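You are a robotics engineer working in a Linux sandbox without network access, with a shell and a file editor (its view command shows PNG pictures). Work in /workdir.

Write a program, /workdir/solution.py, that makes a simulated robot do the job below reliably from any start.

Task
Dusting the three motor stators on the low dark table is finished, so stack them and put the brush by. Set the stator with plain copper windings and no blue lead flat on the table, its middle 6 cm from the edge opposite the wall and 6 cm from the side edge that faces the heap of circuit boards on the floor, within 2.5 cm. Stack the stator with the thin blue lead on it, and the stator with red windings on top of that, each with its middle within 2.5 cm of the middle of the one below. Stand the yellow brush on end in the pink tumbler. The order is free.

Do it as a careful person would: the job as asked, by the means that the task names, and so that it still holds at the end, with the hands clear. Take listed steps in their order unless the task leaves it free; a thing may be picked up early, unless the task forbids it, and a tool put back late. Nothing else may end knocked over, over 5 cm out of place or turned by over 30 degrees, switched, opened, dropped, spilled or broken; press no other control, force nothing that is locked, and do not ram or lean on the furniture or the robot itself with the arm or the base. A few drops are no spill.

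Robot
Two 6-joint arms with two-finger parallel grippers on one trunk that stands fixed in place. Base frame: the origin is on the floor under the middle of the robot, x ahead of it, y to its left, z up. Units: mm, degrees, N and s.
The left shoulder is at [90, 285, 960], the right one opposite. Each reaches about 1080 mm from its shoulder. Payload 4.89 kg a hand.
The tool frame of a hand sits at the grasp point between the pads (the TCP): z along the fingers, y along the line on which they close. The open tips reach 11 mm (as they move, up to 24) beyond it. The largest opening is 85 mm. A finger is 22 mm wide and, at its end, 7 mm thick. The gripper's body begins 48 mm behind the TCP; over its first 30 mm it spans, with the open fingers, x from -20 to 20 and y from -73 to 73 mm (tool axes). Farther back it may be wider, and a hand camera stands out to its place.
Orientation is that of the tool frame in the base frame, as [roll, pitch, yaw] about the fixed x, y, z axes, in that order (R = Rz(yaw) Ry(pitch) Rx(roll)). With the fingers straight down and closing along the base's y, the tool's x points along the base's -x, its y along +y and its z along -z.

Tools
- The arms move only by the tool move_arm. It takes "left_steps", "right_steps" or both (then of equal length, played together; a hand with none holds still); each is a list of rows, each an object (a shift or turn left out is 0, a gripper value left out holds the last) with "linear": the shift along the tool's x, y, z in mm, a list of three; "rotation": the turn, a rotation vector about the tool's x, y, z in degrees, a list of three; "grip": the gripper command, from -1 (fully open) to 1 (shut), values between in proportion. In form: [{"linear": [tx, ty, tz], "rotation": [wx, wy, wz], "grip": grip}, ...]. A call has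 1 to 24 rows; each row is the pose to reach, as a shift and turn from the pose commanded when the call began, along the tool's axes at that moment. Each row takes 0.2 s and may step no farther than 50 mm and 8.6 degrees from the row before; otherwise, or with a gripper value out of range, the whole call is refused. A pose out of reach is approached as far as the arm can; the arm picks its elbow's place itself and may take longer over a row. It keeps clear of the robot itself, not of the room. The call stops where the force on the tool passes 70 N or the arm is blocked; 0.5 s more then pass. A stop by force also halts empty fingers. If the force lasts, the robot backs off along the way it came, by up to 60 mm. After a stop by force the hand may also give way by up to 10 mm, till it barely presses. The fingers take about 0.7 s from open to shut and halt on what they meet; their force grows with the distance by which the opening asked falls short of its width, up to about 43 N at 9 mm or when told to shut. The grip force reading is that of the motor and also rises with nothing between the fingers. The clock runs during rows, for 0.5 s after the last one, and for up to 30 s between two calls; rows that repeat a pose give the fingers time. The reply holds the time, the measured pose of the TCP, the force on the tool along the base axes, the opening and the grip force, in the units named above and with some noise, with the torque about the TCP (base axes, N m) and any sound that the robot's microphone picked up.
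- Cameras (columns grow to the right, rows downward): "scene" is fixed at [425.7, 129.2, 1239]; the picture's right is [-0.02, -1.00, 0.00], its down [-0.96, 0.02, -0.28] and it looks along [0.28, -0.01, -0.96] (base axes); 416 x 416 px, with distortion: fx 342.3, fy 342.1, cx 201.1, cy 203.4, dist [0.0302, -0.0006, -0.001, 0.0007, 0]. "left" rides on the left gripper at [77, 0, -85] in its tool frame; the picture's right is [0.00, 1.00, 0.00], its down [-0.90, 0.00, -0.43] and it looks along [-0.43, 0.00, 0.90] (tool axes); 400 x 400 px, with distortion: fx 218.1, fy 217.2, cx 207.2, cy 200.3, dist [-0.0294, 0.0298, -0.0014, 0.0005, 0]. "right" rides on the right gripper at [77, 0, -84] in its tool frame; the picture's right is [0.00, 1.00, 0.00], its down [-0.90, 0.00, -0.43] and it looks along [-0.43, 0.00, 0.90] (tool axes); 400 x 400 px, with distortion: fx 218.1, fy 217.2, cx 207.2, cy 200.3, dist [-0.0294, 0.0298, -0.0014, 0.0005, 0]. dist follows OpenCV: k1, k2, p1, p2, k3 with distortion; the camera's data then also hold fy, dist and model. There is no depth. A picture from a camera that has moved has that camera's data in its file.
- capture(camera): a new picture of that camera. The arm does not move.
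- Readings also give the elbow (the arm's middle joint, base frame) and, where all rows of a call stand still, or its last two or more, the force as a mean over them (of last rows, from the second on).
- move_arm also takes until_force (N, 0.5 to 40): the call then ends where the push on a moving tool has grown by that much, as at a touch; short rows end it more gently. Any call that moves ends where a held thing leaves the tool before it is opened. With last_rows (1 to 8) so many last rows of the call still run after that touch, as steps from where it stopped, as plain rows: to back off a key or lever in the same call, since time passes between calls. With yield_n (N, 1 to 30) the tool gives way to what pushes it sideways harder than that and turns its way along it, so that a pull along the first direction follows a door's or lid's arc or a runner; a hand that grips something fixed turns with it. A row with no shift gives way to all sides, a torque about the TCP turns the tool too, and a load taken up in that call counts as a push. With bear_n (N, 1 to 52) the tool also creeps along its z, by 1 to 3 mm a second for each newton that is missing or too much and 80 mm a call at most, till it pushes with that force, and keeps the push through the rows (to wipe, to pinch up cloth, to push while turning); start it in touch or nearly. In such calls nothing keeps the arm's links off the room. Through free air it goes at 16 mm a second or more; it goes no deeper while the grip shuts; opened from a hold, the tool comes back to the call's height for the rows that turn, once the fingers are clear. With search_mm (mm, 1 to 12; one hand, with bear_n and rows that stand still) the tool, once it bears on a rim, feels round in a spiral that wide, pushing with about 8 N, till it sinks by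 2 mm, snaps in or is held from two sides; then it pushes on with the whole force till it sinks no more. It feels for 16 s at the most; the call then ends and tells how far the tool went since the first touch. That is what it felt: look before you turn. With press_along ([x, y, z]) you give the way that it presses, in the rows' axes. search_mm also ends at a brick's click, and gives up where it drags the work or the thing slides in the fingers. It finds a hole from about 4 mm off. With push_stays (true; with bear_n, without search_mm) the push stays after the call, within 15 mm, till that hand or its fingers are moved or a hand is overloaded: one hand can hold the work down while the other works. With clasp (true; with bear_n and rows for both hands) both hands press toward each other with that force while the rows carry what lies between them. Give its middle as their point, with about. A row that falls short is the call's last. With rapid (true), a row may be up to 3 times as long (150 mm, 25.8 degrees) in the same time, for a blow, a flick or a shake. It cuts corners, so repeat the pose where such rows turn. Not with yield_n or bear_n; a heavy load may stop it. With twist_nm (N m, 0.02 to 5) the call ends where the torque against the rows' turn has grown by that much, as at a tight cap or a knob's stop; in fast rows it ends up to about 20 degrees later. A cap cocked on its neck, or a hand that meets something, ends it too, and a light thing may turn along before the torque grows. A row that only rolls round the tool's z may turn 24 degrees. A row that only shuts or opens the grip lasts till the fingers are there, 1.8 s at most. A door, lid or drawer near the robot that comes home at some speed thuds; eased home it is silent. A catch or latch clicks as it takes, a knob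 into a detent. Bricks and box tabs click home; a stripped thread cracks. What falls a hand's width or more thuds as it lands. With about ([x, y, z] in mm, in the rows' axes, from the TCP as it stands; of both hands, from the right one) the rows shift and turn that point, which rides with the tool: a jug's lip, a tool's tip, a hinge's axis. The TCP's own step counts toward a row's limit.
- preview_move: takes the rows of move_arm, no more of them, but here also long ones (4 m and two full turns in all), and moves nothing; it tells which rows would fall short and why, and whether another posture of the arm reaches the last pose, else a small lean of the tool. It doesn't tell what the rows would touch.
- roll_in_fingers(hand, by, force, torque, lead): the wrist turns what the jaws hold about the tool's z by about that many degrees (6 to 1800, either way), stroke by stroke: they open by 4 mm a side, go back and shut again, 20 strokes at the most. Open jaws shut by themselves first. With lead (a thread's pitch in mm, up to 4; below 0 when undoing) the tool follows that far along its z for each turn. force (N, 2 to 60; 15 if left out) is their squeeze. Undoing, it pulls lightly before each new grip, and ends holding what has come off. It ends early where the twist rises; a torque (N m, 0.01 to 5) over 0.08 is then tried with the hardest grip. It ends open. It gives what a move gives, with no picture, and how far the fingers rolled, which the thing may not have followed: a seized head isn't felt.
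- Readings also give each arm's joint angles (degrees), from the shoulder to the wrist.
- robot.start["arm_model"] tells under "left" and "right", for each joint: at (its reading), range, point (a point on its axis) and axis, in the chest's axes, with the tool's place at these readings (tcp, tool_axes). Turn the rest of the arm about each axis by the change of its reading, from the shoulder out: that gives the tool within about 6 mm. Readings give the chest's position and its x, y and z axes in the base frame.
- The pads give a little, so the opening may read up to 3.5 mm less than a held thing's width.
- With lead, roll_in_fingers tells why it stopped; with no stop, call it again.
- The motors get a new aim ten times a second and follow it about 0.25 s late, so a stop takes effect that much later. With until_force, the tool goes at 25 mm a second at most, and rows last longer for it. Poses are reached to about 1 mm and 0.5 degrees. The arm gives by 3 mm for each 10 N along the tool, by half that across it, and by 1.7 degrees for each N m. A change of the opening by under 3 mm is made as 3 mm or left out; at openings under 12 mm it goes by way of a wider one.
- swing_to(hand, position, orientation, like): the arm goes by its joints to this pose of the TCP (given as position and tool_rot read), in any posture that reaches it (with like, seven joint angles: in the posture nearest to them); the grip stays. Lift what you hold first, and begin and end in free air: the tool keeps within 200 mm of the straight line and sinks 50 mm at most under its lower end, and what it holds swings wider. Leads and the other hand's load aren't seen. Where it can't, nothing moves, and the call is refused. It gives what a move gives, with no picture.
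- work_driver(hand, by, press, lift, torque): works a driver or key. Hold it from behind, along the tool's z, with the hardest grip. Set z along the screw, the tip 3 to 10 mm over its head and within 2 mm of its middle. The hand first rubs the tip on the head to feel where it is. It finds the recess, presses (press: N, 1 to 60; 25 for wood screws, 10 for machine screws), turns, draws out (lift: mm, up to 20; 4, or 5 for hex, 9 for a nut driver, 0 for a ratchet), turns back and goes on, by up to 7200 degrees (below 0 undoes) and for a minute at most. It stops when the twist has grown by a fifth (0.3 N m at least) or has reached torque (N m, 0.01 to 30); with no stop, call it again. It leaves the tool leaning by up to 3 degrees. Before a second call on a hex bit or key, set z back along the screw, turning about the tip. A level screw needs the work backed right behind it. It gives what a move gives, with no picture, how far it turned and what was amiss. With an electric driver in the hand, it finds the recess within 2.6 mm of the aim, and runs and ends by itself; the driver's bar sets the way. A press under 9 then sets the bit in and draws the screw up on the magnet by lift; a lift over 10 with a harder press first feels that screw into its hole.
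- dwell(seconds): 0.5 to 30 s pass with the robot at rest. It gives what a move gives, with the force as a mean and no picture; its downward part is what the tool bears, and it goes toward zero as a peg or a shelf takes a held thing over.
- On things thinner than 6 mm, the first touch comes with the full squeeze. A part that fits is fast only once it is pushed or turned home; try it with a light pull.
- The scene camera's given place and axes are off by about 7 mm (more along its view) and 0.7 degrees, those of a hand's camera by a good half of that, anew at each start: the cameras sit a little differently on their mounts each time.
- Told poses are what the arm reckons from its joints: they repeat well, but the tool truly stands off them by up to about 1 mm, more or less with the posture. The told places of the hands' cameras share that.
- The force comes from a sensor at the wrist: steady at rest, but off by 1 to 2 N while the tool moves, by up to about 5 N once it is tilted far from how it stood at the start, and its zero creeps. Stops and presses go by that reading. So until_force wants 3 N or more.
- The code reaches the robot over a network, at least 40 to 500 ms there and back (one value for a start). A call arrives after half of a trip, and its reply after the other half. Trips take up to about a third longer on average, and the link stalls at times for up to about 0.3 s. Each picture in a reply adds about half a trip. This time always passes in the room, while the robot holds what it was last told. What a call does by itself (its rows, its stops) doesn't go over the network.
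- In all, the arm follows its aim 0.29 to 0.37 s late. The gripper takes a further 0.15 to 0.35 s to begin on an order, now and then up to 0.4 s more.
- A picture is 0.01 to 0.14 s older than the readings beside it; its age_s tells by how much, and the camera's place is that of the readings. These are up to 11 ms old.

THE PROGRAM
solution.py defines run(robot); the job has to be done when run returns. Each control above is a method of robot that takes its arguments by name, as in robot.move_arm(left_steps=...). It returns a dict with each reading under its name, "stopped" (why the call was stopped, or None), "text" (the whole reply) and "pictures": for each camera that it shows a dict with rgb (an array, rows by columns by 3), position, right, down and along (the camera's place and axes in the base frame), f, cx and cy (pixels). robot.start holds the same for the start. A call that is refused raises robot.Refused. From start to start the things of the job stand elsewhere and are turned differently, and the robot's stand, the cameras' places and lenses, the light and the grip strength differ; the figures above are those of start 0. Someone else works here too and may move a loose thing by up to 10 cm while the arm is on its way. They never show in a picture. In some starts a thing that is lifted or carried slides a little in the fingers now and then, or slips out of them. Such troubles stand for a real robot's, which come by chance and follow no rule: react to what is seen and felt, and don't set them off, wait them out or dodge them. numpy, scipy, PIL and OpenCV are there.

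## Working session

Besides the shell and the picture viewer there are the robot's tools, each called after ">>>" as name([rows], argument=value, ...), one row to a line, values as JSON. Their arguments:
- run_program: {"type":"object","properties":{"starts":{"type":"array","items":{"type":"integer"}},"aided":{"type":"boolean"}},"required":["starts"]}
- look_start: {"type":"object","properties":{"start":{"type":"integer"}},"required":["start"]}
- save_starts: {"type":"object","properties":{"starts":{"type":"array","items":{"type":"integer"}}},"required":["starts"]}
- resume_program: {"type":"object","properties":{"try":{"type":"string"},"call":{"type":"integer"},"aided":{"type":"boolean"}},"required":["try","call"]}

Start 0 reads:
t: 0.0
left_position: [689.2, 422.1, 678.2]
left_tool_rot: [-180.0, 0.0, 180.0]
left_contact_force: [0.0, 0.0, 0.0]
left_ft_torque: [0.0, 0.0, 0.0]
left_finger_gap: 85.3
left_finger_force: 0.0
left_joint angles: [-12.5, 46.4, 0.0, 101.7, 148.1, 90.0, -12.5]
left_elbow: [362.0, 480.0, 1253.0]
right_position: [678.9, -173.3, 681.1]
right_tool_rot: [180.0, -0.1, 180.0]
right_contact_force: [0.0, 0.0, 0.0]
right_ft_torque: [0.0, 0.0, 0.0]
right_finger_gap: 85.3
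right_finger_force: 0.1
right_joint angles: [10.2, 49.0, 0.0, 94.7, 143.6, 90.0, 10.2]
right_elbow: [374.2, -357.0, 1238.8]
chest position: [0.0, 0.1, 960.0]
chest axes: [[1.0, -0.0002, 0.0], [0.0002, 1.0, 0.0], [0.0, 0.0, 1.0]]
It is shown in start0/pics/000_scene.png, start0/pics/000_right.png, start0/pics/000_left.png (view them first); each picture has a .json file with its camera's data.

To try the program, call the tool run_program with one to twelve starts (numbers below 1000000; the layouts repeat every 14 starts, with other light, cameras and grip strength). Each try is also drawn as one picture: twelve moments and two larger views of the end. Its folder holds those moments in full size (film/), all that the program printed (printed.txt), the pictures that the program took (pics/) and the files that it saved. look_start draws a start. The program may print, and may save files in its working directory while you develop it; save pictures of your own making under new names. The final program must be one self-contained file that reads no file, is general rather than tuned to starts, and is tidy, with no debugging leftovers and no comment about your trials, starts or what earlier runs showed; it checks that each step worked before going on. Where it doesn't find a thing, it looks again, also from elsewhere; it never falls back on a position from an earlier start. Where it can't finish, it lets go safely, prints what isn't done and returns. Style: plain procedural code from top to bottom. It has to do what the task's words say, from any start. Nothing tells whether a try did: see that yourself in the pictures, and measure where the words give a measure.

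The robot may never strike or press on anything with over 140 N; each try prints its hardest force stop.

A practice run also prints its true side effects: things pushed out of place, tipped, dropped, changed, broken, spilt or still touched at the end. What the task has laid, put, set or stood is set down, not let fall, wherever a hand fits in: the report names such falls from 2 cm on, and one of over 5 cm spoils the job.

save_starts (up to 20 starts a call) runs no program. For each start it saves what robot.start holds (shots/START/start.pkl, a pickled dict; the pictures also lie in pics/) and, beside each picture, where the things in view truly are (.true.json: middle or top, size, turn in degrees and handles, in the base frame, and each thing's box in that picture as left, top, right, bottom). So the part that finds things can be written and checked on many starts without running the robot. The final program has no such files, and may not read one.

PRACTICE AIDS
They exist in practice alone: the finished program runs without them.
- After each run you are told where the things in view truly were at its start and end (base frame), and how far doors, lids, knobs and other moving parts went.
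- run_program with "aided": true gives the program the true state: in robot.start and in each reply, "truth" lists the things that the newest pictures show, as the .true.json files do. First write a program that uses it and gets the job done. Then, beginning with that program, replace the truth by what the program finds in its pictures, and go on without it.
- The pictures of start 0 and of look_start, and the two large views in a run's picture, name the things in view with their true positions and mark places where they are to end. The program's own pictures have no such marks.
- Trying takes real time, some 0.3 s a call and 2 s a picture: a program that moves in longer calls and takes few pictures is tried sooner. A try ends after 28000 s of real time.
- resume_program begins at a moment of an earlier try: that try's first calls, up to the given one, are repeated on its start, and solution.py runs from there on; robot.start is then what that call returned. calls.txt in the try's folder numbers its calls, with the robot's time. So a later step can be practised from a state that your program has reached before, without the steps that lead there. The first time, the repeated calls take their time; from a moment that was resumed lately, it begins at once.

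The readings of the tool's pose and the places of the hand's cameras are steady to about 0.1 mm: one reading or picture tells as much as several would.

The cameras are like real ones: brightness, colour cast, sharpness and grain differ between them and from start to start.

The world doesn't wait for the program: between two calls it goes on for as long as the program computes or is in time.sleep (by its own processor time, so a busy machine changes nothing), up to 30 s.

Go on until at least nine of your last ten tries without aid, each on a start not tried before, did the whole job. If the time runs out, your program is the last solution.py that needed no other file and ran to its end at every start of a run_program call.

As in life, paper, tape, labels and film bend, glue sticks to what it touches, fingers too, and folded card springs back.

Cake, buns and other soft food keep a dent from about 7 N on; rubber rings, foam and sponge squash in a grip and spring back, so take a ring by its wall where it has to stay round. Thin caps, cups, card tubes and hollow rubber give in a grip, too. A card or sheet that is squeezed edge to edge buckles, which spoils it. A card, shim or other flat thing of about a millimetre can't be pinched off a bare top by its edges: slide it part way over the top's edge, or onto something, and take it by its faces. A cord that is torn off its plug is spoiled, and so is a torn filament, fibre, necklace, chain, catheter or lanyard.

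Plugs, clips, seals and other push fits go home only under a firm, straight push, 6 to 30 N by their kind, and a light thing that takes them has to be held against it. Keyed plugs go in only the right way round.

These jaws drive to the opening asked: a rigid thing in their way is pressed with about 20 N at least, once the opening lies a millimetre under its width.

```bash
cd /workdir; ls -laR . | head -50; cat start0/pics/*.json; nproc; python3 -V; python3 -c "import cv2, scipy, numpy; print(cv2.__version__, scipy.__version__, numpy.__version__)"; pip list 2>/dev/null
```

```text
.:
total 16
drwxr-xr-x  4 agent agent 4096 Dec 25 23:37 .
drwxr-xr-x 22 root  root  4096 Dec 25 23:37 ..
drwxr-xr-x  2 agent agent 4096 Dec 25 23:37 pics
drwxr-xr-x  3 agent agent 4096 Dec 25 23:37 start0

./pics:
total 8
drwxr-xr-x 2 agent agent 4096 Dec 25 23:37 .
drwxr-xr-x 4 agent agent 4096 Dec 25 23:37 ..

./start0:
total 12
drwxr-xr-x 3 agent agent 4096 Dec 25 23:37 .
drwxr-xr-x 4 agent agent 4096 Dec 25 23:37 ..
drwxr-xr-x 2 agent agent 4096 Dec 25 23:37 pics

./start0/pics:
total 800
drwxr-xr-x 2 agent agent   4096 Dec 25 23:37 .
drwxr-xr-x 3 agent agent   4096 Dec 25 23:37 ..
-rw-r--r-- 1 agent agent    270 Jan  1  1970 000_left.json
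-rw-r--r-- 1 agent agent 255490 Jan  1  1970 000_left.png
-rw-r--r-- 1 agent agent    274 Jan  1  1970 000_right.json
-rw-r--r-- 1 agent agent 271168 Jan  1  1970 000_right.png
-rw-r--r-- 1 agent agent    274 Jan  1  1970 000_scene.json
-rw-r--r-- 1 agent agent 265317 Jan  1  1970 000_scene.png
{"position": [611.2, 421.5, 762.4], "right": [0.0015, 1.0, 0.0005], "down": [0.9024, -0.0016, 0.431], "along": [0.431, -0.0002, -0.9024], "f": 218.1, "cx": 207.2, "cy": 200.3, "fy": 217.2, "dist": [-0.0294, 0.0298, -0.0014, 0.0005, 0], "model": "radial", "age_s": 0.053}{"position": [602.2, -172.2, 764.8], "right": [0.0009, 1.0, -0.0001], "down": [0.9028, -0.0007, 0.4301], "along": [0.4301, -0.0005, -0.9028], "f": 218.1, "cx": 207.2, "cy": 200.3, "fy": 217.2, "dist": [-0.0294, 0.0298, -0.0014, 0.0005, 0], "model": "radial", "age_s": 0.049}{"position": [425.7, 129.2, 1239.0], "right": [-0.0194, -0.9998, 0.0], "down": [-0.959, 0.0187, -0.2827], "along": [0.2827, -0.0055, -0.9592], "f": 342.3, "cx": 201.1, "cy": 203.4, "fy": 342.1, "dist": [0.0302, -0.0006, -0.001, 0.0007, 0], "model": "radial", "age_s": 0.069}2
Python 3.13.15
4.12.0 1.16.1 2.3.5
```

View /workdir/start0/pics/000_scene.png

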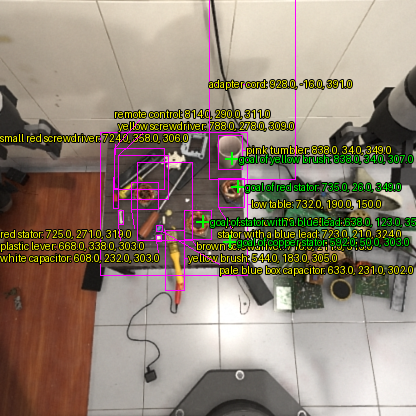

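View /workdir/start0/pics/000_left.png

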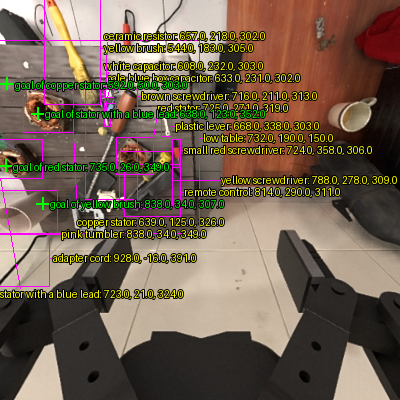

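View /workdir/start0/pics/000_right.png

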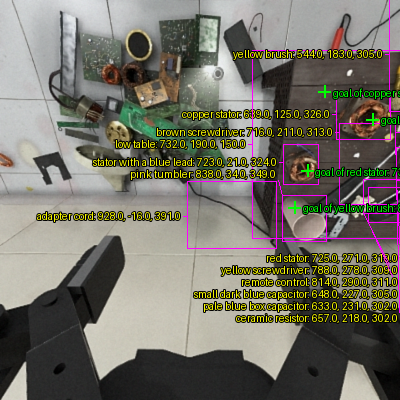

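>>> save_starts(starts=[0,1,2,3,4,5,6,7,8,9,10,11,12,13])

```text
shots/0: start.pkl, pics/000_scene.true.json, pics/000_right.true.json, pics/000_left.true.json
shots/1: start.pkl, pics/000_scene.true.json, pics/000_right.true.json, pics/000_left.true.json
shots/2: start.pkl, pics/000_scene.true.json, pics/000_right.true.json, pics/000_left.true.json
shots/3: start.pkl, pics/000_scene.true.json, pics/000_right.true.json, pics/000_left.true.json
shots/4: start.pkl, pics/000_scene.true.json, pics/000_right.true.json, pics/000_left.true.json
shots/5: start.pkl, pics/000_scene.true.json, pics/000_right.true.json, pics/000_left.true.json
shots/6: start.pkl, pics/000_scene.true.json, pics/000_right.true.json, pics/000_left.true.json
shots/7: start.pkl, pics/000_scene.true.json, pics/000_right.true.json, pics/000_left.true.json
shots/8: start.pkl, pics/000_scene.true.json, pics/000_right.true.json, pics/000_left.true.json
shots/9: start.pkl, pics/000_scene.true.json, pics/000_right.true.json, pics/000_left.true.json
shots/10: start.pkl, pics/000_scene.true.json, pics/000_right.true.json, pics/000_left.true.json
shots/11: start.pkl, pics/000_scene.true.json, pics/000_right.true.json, pics/000_left.true.json
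shots/12: start.pkl, pics/000_scene.true.json, pics/000_right.true.json, pics/000_left.true.json
shots/13: start.pkl, pics/000_scene.true.json, pics/000_right.true.json, pics/000_left.true.json
```

```bash
cd /workdir; ls -R shots/0; cat shots/0/pics/000_scene.true.json; echo; python3 -c "
import pickle
s=pickle.load(open('shots/0/start.pkl','rb'))
for k,v in s.items():
    if k=='pictures':
        for c,p in v.items(): print(c,{a:(b if a!='rgb' else b.shape) for a,b in p.items()})
    else: print(k,':',v)
"
```

```text
shots/0:
pics
start.pkl

shots/0/pics:
000_left.json
000_left.png
000_left.true.json
000_right.json
000_right.png
000_right.true.json
000_scene.json
000_scene.png
000_scene.true.json
{"time_s": 0.0, "things": [{"name": "copper stator", "centre": [639.0, 125.0, 326.0], "size": [67.0, 63.0, 52.0], "yaw": -107.0, "tilt": 0, "foot_top_z": [300.0, 351.0], "box": [184, 210, 211, 239]}, {"name": "low table", "centre": [732.0, 190.0, 150.0], "size": [400.0, 400.0, 300.0], "yaw": -90.0, "tilt": 0, "foot_top_z": [0.0, 300.0], "box": [100, 132, 247, 275]}, {"name": "stator with a blue lead", "centre": [723.0, 21.0, 324.0], "size": [81.0, 57.0, 48.0], "yaw": -156.0, "tilt": 0, "foot_top_z": [300.0, 348.0], "box": [218, 178, 244, 207]}, {"name": "red stator", "centre": [725.0, 271.0, 319.0], "size": [56.0, 56.0, 38.0], "yaw": -128.0, "tilt": 0, "foot_top_z": [300.0, 338.0], "box": [131, 182, 158, 209]}, {"name": "yellow brush", "centre": [544.0, 183.0, 305.0], "size": [161.0, 31.0, 10.0], "yaw": 12.0, "tilt": 1, "foot_top_z": [299.0, 311.0], "box": [165, 230, 184, 290]}, {"name": "pink tumbler", "centre": [838.0, 34.0, 349.0], "size": [66.0, 64.0, 98.0], "yaw": 87.0, "tilt": 0, "foot_top_z": [300.0, 398.0], "box": [218, 135, 242, 169]}, {"name": "small red screwdriver",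 "centre": [724.0, 358.0, 306.0], "size": [60.0, 13.0, 11.0], "yaw": 8.0, "tilt": 0, "foot_top_z": [300.0, 311.0], "box": [113, 188, 118, 208]}, {"name": "plastic lever", "centre": [668.0, 338.0, 303.0], "size": [40.0, 12.0, 7.0], "yaw": 7.0, "tilt": 0, "foot_top_z": [300.0, 307.0], "box": [118, 210, 123, 224]}, {"name": "yellow screwdriver", "centre": [788.0, 278.0, 309.0], "size": [183.0, 25.0, 25.0], "yaw": -45.0, "tilt": 4, "foot_top_z": [290.0, 328.0], "box": [118, 155, 168, 199]}, {"name": "brown screwdriver", "centre": [716.0, 211.0, 313.0], "size": [264.0, 28.0, 26.0], "yaw": -32.0, "tilt": 0, "foot_top_z": [299.0, 326.0], "box": [137, 162, 192, 240]}, {"name": "remote control", "centre": [814.0, 290.0, 311.0], "size": [165.0, 38.0, 22.0], "yaw": -49.0, "tilt": 0, "foot_top_z": [300.0, 321.0], "box": [114, 148, 164, 189]}, {"name": "adapter cord", "centre": [928.0, -16.0, 391.0], "corners": [[924.0, 101.0, 828.0], [924.0, 101.0, 828.0], [886.0, -247.0, 13.0], [912.0, -228.0, 26.0]], "top_z": 850.0, "box": [209, -15, 295, 179]}, {"name": "small dark blue capacitor", "centre": [648.0, 227.0, 305.0], "size": [11.0, 6.0, 6.0], "yaw": -20.0, "tilt": 29, "foot_top_z": [300.0, 310.0]}, {"name": "pale blue box capacitor", "centre": [633.0, 231.0, 302.0], "size": [17.0, 9.0, 5.0], "yaw": -38.0, "tilt": 0, "foot_top_z": [300.0, 305.0], "box": [156, 225, 162, 231]}, {"name": "white capacitor", "centre": [608.0, 232.0, 303.0], "size": [13.0, 12.0, 6.0], "yaw": -82.0, "tilt": 0, "foot_top_z": [300.0, 306.0], "box": [156, 235, 161, 241]}, {"name": "ceramic resistor", "centre": [657.0, 218.0, 302.0], "size": [21.0, 5.0, 4.0], "yaw": 2.0, "tilt": 0, "foot_top_z": [300.0, 304.0]}]}
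stopped : None
text : t: 0.0
left_position: [689.2, 422.1, 678.2]
left_tool_rot: [-180.0, 0.0, 180.0]
left_contact_force: [0.0, 0.0, 0.0]
left_ft_torque: [0.0, 0.0, 0.0]
left_finger_gap: 85.3
left_finger_force: 0.0
left_joint angles: [-12.5, 46.4, 0.0, 101.7, 148.1, 90.0, -12.5]
left_elbow: [362.0, 480.0, 1253.0]
right_position: [678.9, -173.3, 681.1]
right_tool_rot: [180.0, -0.1, 180.0]
right_contact_force: [0.0, 0.0, 0.0]
right_ft_torque: [0.0, 0.0, 0.0]
right_finger_gap: 85.3
right_finger_force: 0.1
right_joint angles: [10.2, 49.0, 0.0, 94.7, 143.6, 90.0, 10.2]
right_elbow: [374.2, -357.0, 1238.8]
chest position: [0.0, 0.1, 960.0]
chest axes: [[1.0, -0.0002, 0.0], [0.0002, 1.0, 0.0], [0.0, 0.0, 1.0]]
t : 0.0
left_position : [689.2, 422.1, 678.2]
left_tool_rot : [-180.0, 0.0, 180.0]
left_contact_force : [0.0, 0.0, 0.0]
left_ft_torque : [0.0, 0.0, 0.0]
left_finger_gap : 85.3
left_finger_force : 0.0
left_joint angles : [-12.5, 46.4, 0.0, 101.7, 148.1, 90.0, -12.5]
left_elbow : [362.0, 480.0, 1253.0]
right_position : [678.9, -173.3, 681.1]
right_tool_rot : [180.0, -0.1, 180.0]
right_contact_force : [0.0, 0.0, 0.0]
right_ft_torque : [0.0, 0.0, 0.0]
right_finger_gap : 85.3
right_finger_force : 0.1
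right_joint angles : [10.2, 49.0, 0.0, 94.7, 143.6, 90.0, 10.2]
right_elbow : [374.2, -357.0, 1238.8]
chest position : [0.0, 0.1, 960.0]
chest axes : [[1.0, -0.0002, 0.0], [0.0002, 1.0, 0.0], [0.0, 0.0, 1.0]]
scene {'position': array([ 425.7,  129.2, 1239. ]), 'right': array([-0.0194, -0.9998,  0.    ]), 'down': array([-0.959 ,  0.0187, -0.2827]), 'along': array([ 0.2827, -0.0055, -0.9592]), 'f': 342.3, 'cx': 201.1, 'cy': 203.4, 'fy': 342.1, 'dist': array([ 0.0302, -0.0006, -0.001 ,  0.0007,  0.    ]), 'model': 'radial', 'age_s': 0.069, 'rgb': (416, 416, 3)}
right {'position': array([ 602.2, -172.2,  764.8]), 'right': array([ 9.e-04,  1.e+00, -1.e-04]), 'down': array([ 9.028e-01, -7.000e-04,  4.301e-01]), 'along': array([ 4.301e-01, -5.000e-04, -9.028e-01]), 'f': 218.1, 'cx': 207.2, 'cy': 200.3, 'fy': 217.2, 'dist': array([-0.0294,  0.0298, -0.0014,  0.0005,  0.    ]), 'model': 'radial', 'age_s': 0.049, 'rgb': (400, 400, 3)}
left {'position': array([611.2, 421.5, 762.4]), 'right': array([1.5e-03, 1.0e+00, 5.0e-04]), 'down': array([ 0.9024, -0.0016,  0.431 ]), 'along': array([ 4.310e-01, -2.000e-04, -9.024e-01]), 'f': 218.1, 'cx': 207.2, 'cy': 200.3, 'fy': 217.2, 'dist': array([-0.0294,  0.0298, -0.0014,  0.0005,  0.    ]), 'model': 'radial', 'age_s': 0.053, 'rgb': (400, 400, 3)}
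arm_model : {'left': {'at': [-12.51, 46.36, 0.0, 101.74, 148.09, 90.0, -12.53], 'range': [[-170.0, 170.0], [-95.0, 112.0], [0.0, 0.0], [2.0, 164.0], [-66.0, 273.0], [-170.0, 170.0], [-175.0, 175.0]], 'point': [[60.0, 420.0, 0.0], [89.9, 285.3, 0.0], [89.9, 285.3, 0.0], [361.8, 479.8, 293.3], [564.0, 524.6, -39.5], [591.5, 400.6, -39.5], [689.2, 422.3, -139.5]], 'axis': [[0.0, 0.0, -1.0], [-0.2165, 0.9763, 0.0], [0.0, 0.0, 0.0], [-0.2165, 0.9763, 0.0], [0.2165, -0.9763, 0.0], [0.9763, 0.2165, -0.0002], [0.0002, 0.0001, 1.0]], 'slides': [False, False, False, False, False, False, False], 'tcp': [689.1, 422.3, -281.6], 'tool_axes': [[-1.0, 0.0004, 0.0002], [0.0004, 1.0, -0.0001], [-0.0002, -0.0001, -1.0]]}, 'right': {'at': [10.16, 48.97, 0.0, 94.66, 143.55, 90.03, 10.16], 'range': [[-170.0, 170.0], [-95.0, 112.0], [0.0, 0.0], [2.0, 164.0], [-66.0, 273.0], [-170.0, 170.0], [-175.0, 175.0]], 'point': [[60.0, -420.0, 0.0], [35.7, -284.2, 0.0], [35.7, -284.2, 0.0], [374.3, -356.5, 279.0], [603.1, -315.5, -36.7], [580.7, -190.5, -36.7], [679.0, -173.0, -136.8]], 'axis': [[0.0, 0.0, 1.0], [-0.1764, 0.9843, 0.0], [0.0, 0.0, 0.0], [-0.1764, 0.9843, 0.0], [0.1764, -0.9843, 0.0], [-0.9843, -0.1764, 0.0014], [-0.0013, -0.0008, -1.0]], 'slides': [False, False, False, False, False, False, False], 'tcp': [678.8, -173.1, -278.8], 'tool_axes': [[-1.0, -0.0001, 0.0013], [-0.0001, 1.0, -0.0008], [-0.0013, -0.0008, -1.0]]}}
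```

```bash
cd /workdir; mkdir -p v; cat > mont.py <<'E'
import pickle, numpy as np, cv2, json, sys
def load(s): return pickle.load(open(f'shots/{s}/start.pkl','rb'))
if __name__=='__main__':
    for g,ss in enumerate([range(0,4),range(4,8),range(8,12),range(12,14)]):
        rows=[]
        for s in ss:
            st=load(s)
            r=[cv2.resize(st['pictures'][c]['rgb'],(480,480),interpolation=cv2.INTER_CUBIC) for c in ('left','scene','right')]
            cv2.putText(r[0],str(s),(10,460),0,1,(255,255,0),2)
            rows.append(np.hstack(r))
        cv2.imwrite(f'v/m{g}.png',np.vstack(rows)[:,:,::-1])
    for s in range(14):
        st=load(s)
        th={}
        for c in ('scene','left','right'):
            for t in json.load(open(f'shots/{s}/pics/000_{c}.true.json'))['things']: th[t['name']]=t
        print(s, st['left_position'], st['right_position'], st['pictures']['scene']['position'], st['pictures']['scene']['f'],st['pictures']['left']['f'],st['pictures']['left']['rgb'].shape,st['pictures']['scene']['rgb'].shape)
        for n,t in th.items():
            if 'stator' in n or 'brush' in n or 'tumbler' in n or 'table' in n: print('    ',n,t['centre'],t.get('size'),t.get('yaw'),t.get('tilt'),t.get('foot_top_z'))
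        print('    ',[n for n in th if not('stator' in n or 'brush' in n or 'tumbler' in n or 'table' in n)])
E
python3 mont.py
```

```text
0 [689.2, 422.1, 678.2] [678.9, -173.3, 681.1] [ 425.7  129.2 1239. ] 342.3 218.1 (400, 400, 3) (416, 416, 3)
     copper stator [639.0, 125.0, 326.0] [67.0, 63.0, 52.0] -107.0 0 [300.0, 351.0]
     low table [732.0, 190.0, 150.0] [400.0, 400.0, 300.0] -90.0 0 [0.0, 300.0]
     stator with a blue lead [723.0, 21.0, 324.0] [81.0, 57.0, 48.0] -156.0 0 [300.0, 348.0]
     red stator [725.0, 271.0, 319.0] [56.0, 56.0, 38.0] -128.0 0 [300.0, 338.0]
     yellow brush [544.0, 183.0, 305.0] [161.0, 31.0, 10.0] 12.0 1 [299.0, 311.0]
     pink tumbler [838.0, 34.0, 349.0] [66.0, 64.0, 98.0] 87.0 0 [300.0, 398.0]
     ['small red screwdriver', 'plastic lever', 'yellow screwdriver', 'brown screwdriver', 'remote control', 'adapter cord', 'small dark blue capacitor', 'pale blue box capacitor', 'white capacitor', 'ceramic resistor']
1 [628.3, 337.8, 631.1] [724.0, -181.8, 687.6] [ 514.6 -110.9 1235.6] 482.7 218.1 (400, 400, 3) (416, 416, 3)
     copper stator [632.0, 16.0, 326.0] [67.0, 63.0, 52.0] 124.0 0 [300.0, 351.0]
     low table [732.0, 140.0, 150.0] [400.0, 400.0, 300.0] -90.0 0 [0.0, 300.0]
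     stator with a blue lead [737.0, 1.0, 324.0] [81.0, 57.0, 48.0] -98.0 0 [300.0, 348.0]
     red stator [725.0, 221.0, 319.0] [56.0, 56.0, 38.0] -128.0 0 [300.0, 338.0]
     yellow brush [544.0, 133.0, 305.0] [161.0, 31.0, 10.0] 12.0 1 [299.0, 311.0]
     pink tumbler [868.0, -30.0, 349.0] [66.0, 64.0, 98.0] -10.0 0 [300.0, 398.0]
     ['plastic lever', 'small red screwdriver', 'brown screwdriver', 'yellow screwdriver', 'white capacitor', 'small dark blue capacitor', 'pale blue box capacitor', 'small black capacitor', 'ceramic resistor']
2 [631.9, 256.5, 679.3] [677.7, -220.5, 710.9] [ 201.5    2.5 1539.3] 567.0 218.1 (400, 400, 3) (416, 416, 3)
     copper stator [645.0, -7.0, 326.0] [67.0, 63.0, 52.0] -56.0 0 [300.0, 351.0]
     low table [732.0, 140.0, 150.0] [400.0, 400.0, 300.0] -90.0 0 [0.0, 300.0]
     stator with a blue lead [737.0, 1.0, 324.0] [81.0, 57.0, 48.0] -98.0 0 [300.0, 348.0]
     red stator [725.0, 221.0, 319.0] [56.0, 56.0, 38.0] -128.0 0 [300.0, 338.0]
     yellow brush [544.0, 133.0, 305.0] [161.0, 31.0, 10.0] 12.0 1 [299.0, 311.0]
     pink tumbler [870.0, -20.0, 349.0] [66.0, 64.0, 98.0] -90.0 0 [300.0, 398.0]
     ['brown screwdriver', 'plastic lever', 'small dark blue capacitor', 'pale blue box capacitor', 'white capacitor', 'small red screwdriver', 'yellow screwdriver', 'ceramic resistor', 'beige plastic scrap']
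3 [688.6, 344.6, 693.3] [644.6, -216.4, 654.2] [ 720.3  115.2 1270.8] 434.1 218.1 (400, 400, 3) (416, 416, 3)
     copper stator [619.0, -70.0, 326.0] [67.0, 63.0, 52.0] 93.0 0 [300.0, 351.0]
     low table [732.0, 90.0, 150.0] [400.0, 400.0, 300.0] -90.0 0 [0.0, 300.0]
     stator with a blue lead [760.0, -66.0, 324.0] [81.0, 57.0, 48.0] -2.0 0 [300.0, 348.0]
     red stator [725.0, 171.0, 319.0] [56.0, 56.0, 38.0] -128.0 0 [300.0, 338.0]
     yellow brush [544.0, 83.0, 305.0] [161.0, 31.0, 10.0] 12.0 1 [299.0, 311.0]
     pink tumbler [870.0, -70.0, 349.0] [66.0, 64.0, 98.0] -90.0 0 [300.0, 398.0]
     ['small red screwdriver', 'adapter cord', 'plastic lever', 'yellow screwdriver', 'brown screwdriver', 'remote control', 'small dark blue capacitor', 'pale blue box capacitor']
4 [586.6, 275.7, 619.4] [598.3, -173.9, 700.3] [ 317.6   44.5 1201.4] 380.9 218.1 (400, 400, 3) (416, 416, 3)
     copper stator [633.0, 17.0, 326.0] [67.0, 63.0, 52.0] 105.0 0 [300.0, 351.0]
     low table [732.0, 140.0, 150.0] [400.0, 400.0, 300.0] -90.0 0 [0.0, 300.0]
     stator with a blue lead [737.0, 1.0, 324.0] [81.0, 57.0, 48.0] -98.0 0 [300.0, 348.0]
     red stator [725.0, 221.0, 319.0] [56.0, 56.0, 38.0] -128.0 0 [300.0, 338.0]
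     yellow brush [544.0, 133.0, 305.0] [161.0, 31.0, 10.0] 12.0 1 [299.0, 311.0]
     pink tumbler [870.0, -20.0, 349.0] [66.0, 64.0, 98.0] -90.0 0 [300.0, 398.0]
     ['brown screwdriver', 'plastic lever', 'white capacitor', 'pale blue box capacitor', 'small red screwdriver', 'ceramic resistor', 'yellow screwdriver', 'beige plastic scrap', 'remote control', 'white plastic scrap']
5 [577.3, 299.9, 651.3] [625.2, -194.3, 670.7] [ 610.7  -81.  1249.4] 398.8 218.1 (400, 400, 3) (416, 416, 3)
     copper stator [567.0, -17.0, 326.0] [67.0, 63.0, 52.0] 151.0 0 [300.0, 351.0]
     low table [682.0, 140.0, 150.0] [400.0, 400.0, 300.0] -90.0 0 [0.0, 300.0]
     stator with a blue lead [687.0, 1.0, 324.0] [81.0, 57.0, 48.0] -98.0 0 [300.0, 348.0]
     red stator [675.0, 221.0, 319.0] [56.0, 56.0, 38.0] -128.0 0 [300.0, 338.0]
     yellow brush [494.0, 133.0, 305.0] [161.0, 31.0, 10.0] 12.0 1 [299.0, 311.0]
     pink tumbler [820.0, -20.0, 349.0] [66.0, 64.0, 98.0] -90.0 0 [300.0, 398.0]
     ['plastic lever', 'brown screwdriver', 'small red screwdriver', 'yellow screwdriver', 'small dark blue capacitor', 'white capacitor', 'pale blue box capacitor', 'small black capacitor', 'ceramic resistor']
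6 [705.6, 379.7, 656.4] [637.7, -166.7, 650.5] [ 748.8  -38.6 1265.3] 404.7 218.1 (400, 400, 3) (416, 416, 3)
     copper stator [621.0, -24.0, 326.0] [67.0, 63.0, 52.0] -171.0 0 [300.0, 351.0]
     low table [732.0, 140.0, 150.0] [400.0, 400.0, 300.0] -90.0 0 [0.0, 300.0]
     stator with a blue lead [737.0, 1.0, 324.0] [81.0, 57.0, 48.0] -98.0 0 [300.0, 348.0]
     red stator [725.0, 221.0, 319.0] [56.0, 56.0, 38.0] -128.0 0 [300.0, 338.0]
     yellow brush [544.0, 133.0, 305.0] [161.0, 31.0, 10.0] 12.0 1 [299.0, 311.0]
     pink tumbler [889.0, -20.0, 349.0] [66.0, 64.0, 98.0] 69.0 0 [300.0, 398.0]
     ['small red screwdriver', 'yellow screwdriver', 'plastic lever', 'remote control', 'brown screwdriver', 'adapter cord', 'small dark blue capacitor', 'small black capacitor', 'pale blue box capacitor', 'white plastic scrap']
7 [733.2, 329.2, 641.8] [779.4, -213.3, 654.6] [ 332.   121.2 1239. ] 391.7 218.1 (400, 400, 3) (416, 416, 3)
     copper stator [570.0, 29.0, 326.0] [67.0, 63.0, 52.0] -171.0 0 [300.0, 351.0]
     low table [682.0, 140.0, 150.0] [400.0, 400.0, 300.0] -90.0 0 [0.0, 300.0]
     stator with a blue lead [687.0, 1.0, 324.0] [81.0, 57.0, 48.0] -98.0 0 [300.0, 348.0]
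     red stator [675.0, 221.0, 319.0] [56.0, 56.0, 38.0] -128.0 0 [300.0, 338.0]
     yellow brush [494.0, 133.0, 305.0] [161.0, 31.0, 10.0] 12.0 1 [299.0, 311.0]
     pink tumbler [776.0, -26.0, 349.0] [66.0, 64.0, 98.0] -163.0 0 [300.0, 398.0]
     ['adapter cord', 'yellow screwdriver', 'small red screwdriver', 'remote control', 'plastic lever', 'brown screwdriver', 'pump cover', 'small dark blue capacitor', 'beige plastic scrap', 'ceramic resistor']
8 [520.3, 332.2, 610.9] [712.2, -158.8, 699.7] [ 576.8   -9.8 1256. ] 401.9 218.1 (400, 400, 3) (416, 416, 3)
     copper stator [643.0, 25.0, 326.0] [67.0, 63.0, 52.0] -106.0 0 [300.0, 351.0]
     low table [732.0, 190.0, 150.0] [400.0, 400.0, 300.0] -90.0 0 [0.0, 300.0]
     stator with a blue lead [737.0, 51.0, 324.0] [81.0, 57.0, 48.0] -98.0 0 [300.0, 348.0]
     red stator [725.0, 271.0, 319.0] [56.0, 56.0, 38.0] -128.0 0 [300.0, 338.0]
     yellow brush [544.0, 183.0, 305.0] [161.0, 31.0, 10.0] 12.0 1 [299.0, 311.0]
     pink tumbler [870.0, 30.0, 349.0] [66.0, 64.0, 98.0] -90.0 0 [300.0, 398.0]
     ['white capacitor', 'brown screwdriver', 'plastic lever', 'small dark blue capacitor', 'pale blue box capacitor', 'ceramic resistor', 'small red screwdriver', 'beige plastic scrap', 'yellow screwdriver']
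9 [544.0, 335.2, 681.9] [756.4, -169.8, 612.7] [ 520.9   35.7 1255.7] 355.1 218.1 (400, 400, 3) (416, 416, 3)
     copper stator [538.0, 19.0, 326.0] [67.0, 63.0, 52.0] -78.0 0 [300.0, 351.0]
     low table [682.0, 190.0, 150.0] [400.0, 400.0, 300.0] -90.0 0 [0.0, 300.0]
     stator with a blue lead [687.0, 51.0, 324.0] [81.0, 57.0, 48.0] -98.0 0 [300.0, 348.0]
     red stator [675.0, 271.0, 319.0] [56.0, 56.0, 38.0] -128.0 0 [300.0, 338.0]
     yellow brush [494.0, 183.0, 305.0] [161.0, 31.0, 10.0] 12.0 1 [299.0, 311.0]
     pink tumbler [820.0, 30.0, 349.0] [66.0, 64.0, 98.0] -90.0 0 [300.0, 398.0]
     ['adapter cord', 'brown screwdriver', 'plastic lever', 'white capacitor', 'pale blue box capacitor', 'small red screwdriver', 'ceramic resistor', 'yellow screwdriver', 'beige plastic scrap', 'remote control']
10 [678.1, 281.4, 640.8] [658.1, -216.2, 706.0] [ 590.   124.7 1263.9] 361.8 218.1 (400, 400, 3) (416, 416, 3)
     copper stator [634.0, 4.0, 326.0] [67.0, 63.0, 52.0] 5.0 0 [300.0, 351.0]
     low table [732.0, 140.0, 150.0] [400.0, 400.0, 300.0] -90.0 0 [0.0, 300.0]
     stator with a blue lead [737.0, 1.0, 324.0] [81.0, 57.0, 48.0] -98.0 0 [300.0, 348.0]
     red stator [725.0, 221.0, 319.0] [56.0, 56.0, 38.0] -128.0 0 [300.0, 338.0]
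     yellow brush [544.0, 133.0, 305.0] [161.0, 31.0, 10.0] 12.0 1 [299.0, 311.0]
     pink tumbler [870.0, -20.0, 349.0] [66.0, 64.0, 98.0] -90.0 0 [300.0, 398.0]
     ['yellow screwdriver', 'small red screwdriver', 'plastic lever', 'brown screwdriver', 'small dark blue capacitor', 'pale blue box capacitor', 'ceramic resistor', 'remote control', 'white capacitor']
11 [634.0, 366.2, 622.5] [587.6, -234.0, 691.5] [ 407.7   -7.1 1241. ] 359.7 218.1 (400, 400, 3) (416, 416, 3)
     copper stator [635.0, -10.0, 326.0] [67.0, 63.0, 52.0] 140.0 0 [300.0, 351.0]
     low table [732.0, 140.0, 150.0] [400.0, 400.0, 300.0] -90.0 0 [0.0, 300.0]
     stator with a blue lead [737.0, 1.0, 324.0] [81.0, 57.0, 48.0] -98.0 0 [300.0, 348.0]
     red stator [725.0, 221.0, 319.0] [56.0, 56.0, 38.0] -128.0 0 [300.0, 338.0]
     yellow brush [544.0, 133.0, 305.0] [161.0, 31.0, 10.0] 12.0 1 [299.0, 311.0]
     pink tumbler [852.0, -20.0, 349.0] [66.0, 64.0, 98.0] 170.0 0 [300.0, 398.0]
     ['plastic lever', 'small red screwdriver', 'yellow screwdriver', 'brown screwdriver', 'small dark blue capacitor', 'white capacitor', 'pale blue box capacitor', 'ceramic resistor', 'small black capacitor']
12 [635.3, 322.6, 667.3] [645.9, -249.9, 620.4] [ 264.6  -13.1 1184.1] 375.9 218.1 (400, 400, 3) (416, 416, 3)
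     copper stator [589.0, 75.0, 326.0] [67.0, 63.0, 52.0] -107.0 0 [300.0, 351.0]
     low table [681.0, 140.0, 150.0] [400.0, 400.0, 300.0] -90.0 0 [0.0, 300.0]
     stator with a blue lead [687.0, 1.0, 324.0] [81.0, 57.0, 48.0] -98.0 0 [300.0, 348.0]
     red stator [675.0, 221.0, 319.0] [56.0, 56.0, 38.0] -128.0 0 [300.0, 338.0]
     yellow brush [494.0, 133.0, 305.0] [161.0, 31.0, 10.0] 12.0 1 [299.0, 311.0]
     pink tumbler [815.0, -10.0, 349.0] [66.0, 64.0, 98.0] -89.0 0 [300.0, 398.0]
     ['small red screwdriver', 'yellow screwdriver', 'plastic lever', 'adapter cord', 'brown screwdriver', 'remote control', 'small dark blue capacitor', 'pale blue box capacitor', 'ceramic resistor', 'white capacitor']
13 [567.7, 248.5, 675.5] [605.8, -172.2, 705.3] [ 681.4  124.3 1265.2] 424.5 218.1 (400, 400, 3) (416, 416, 3)
     copper stator [639.0, 75.0, 326.0] [67.0, 63.0, 52.0] -107.0 0 [300.0, 351.0]
     low table [732.0, 140.0, 150.0] [400.0, 400.0, 300.0] -90.0 0 [0.0, 300.0]
     stator with a blue lead [644.0, -27.0, 324.0] [81.0, 57.0, 48.0] -149.0 0 [300.0, 348.0]
     red stator [725.0, 221.0, 319.0] [56.0, 56.0, 38.0] -128.0 0 [300.0, 338.0]
     yellow brush [544.0, 133.0, 305.0] [161.0, 31.0, 10.0] 12.0 1 [299.0, 311.0]
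     pink tumbler [870.0, -20.0, 349.0] [66.0, 64.0, 98.0] -90.0 0 [300.0, 398.0]
     ['brown screwdriver', 'white capacitor', 'pale blue box capacitor', 'plastic lever', 'ceramic resistor', 'beige plastic scrap', 'small red screwdriver', 'yellow screwdriver', 'remote control']
```

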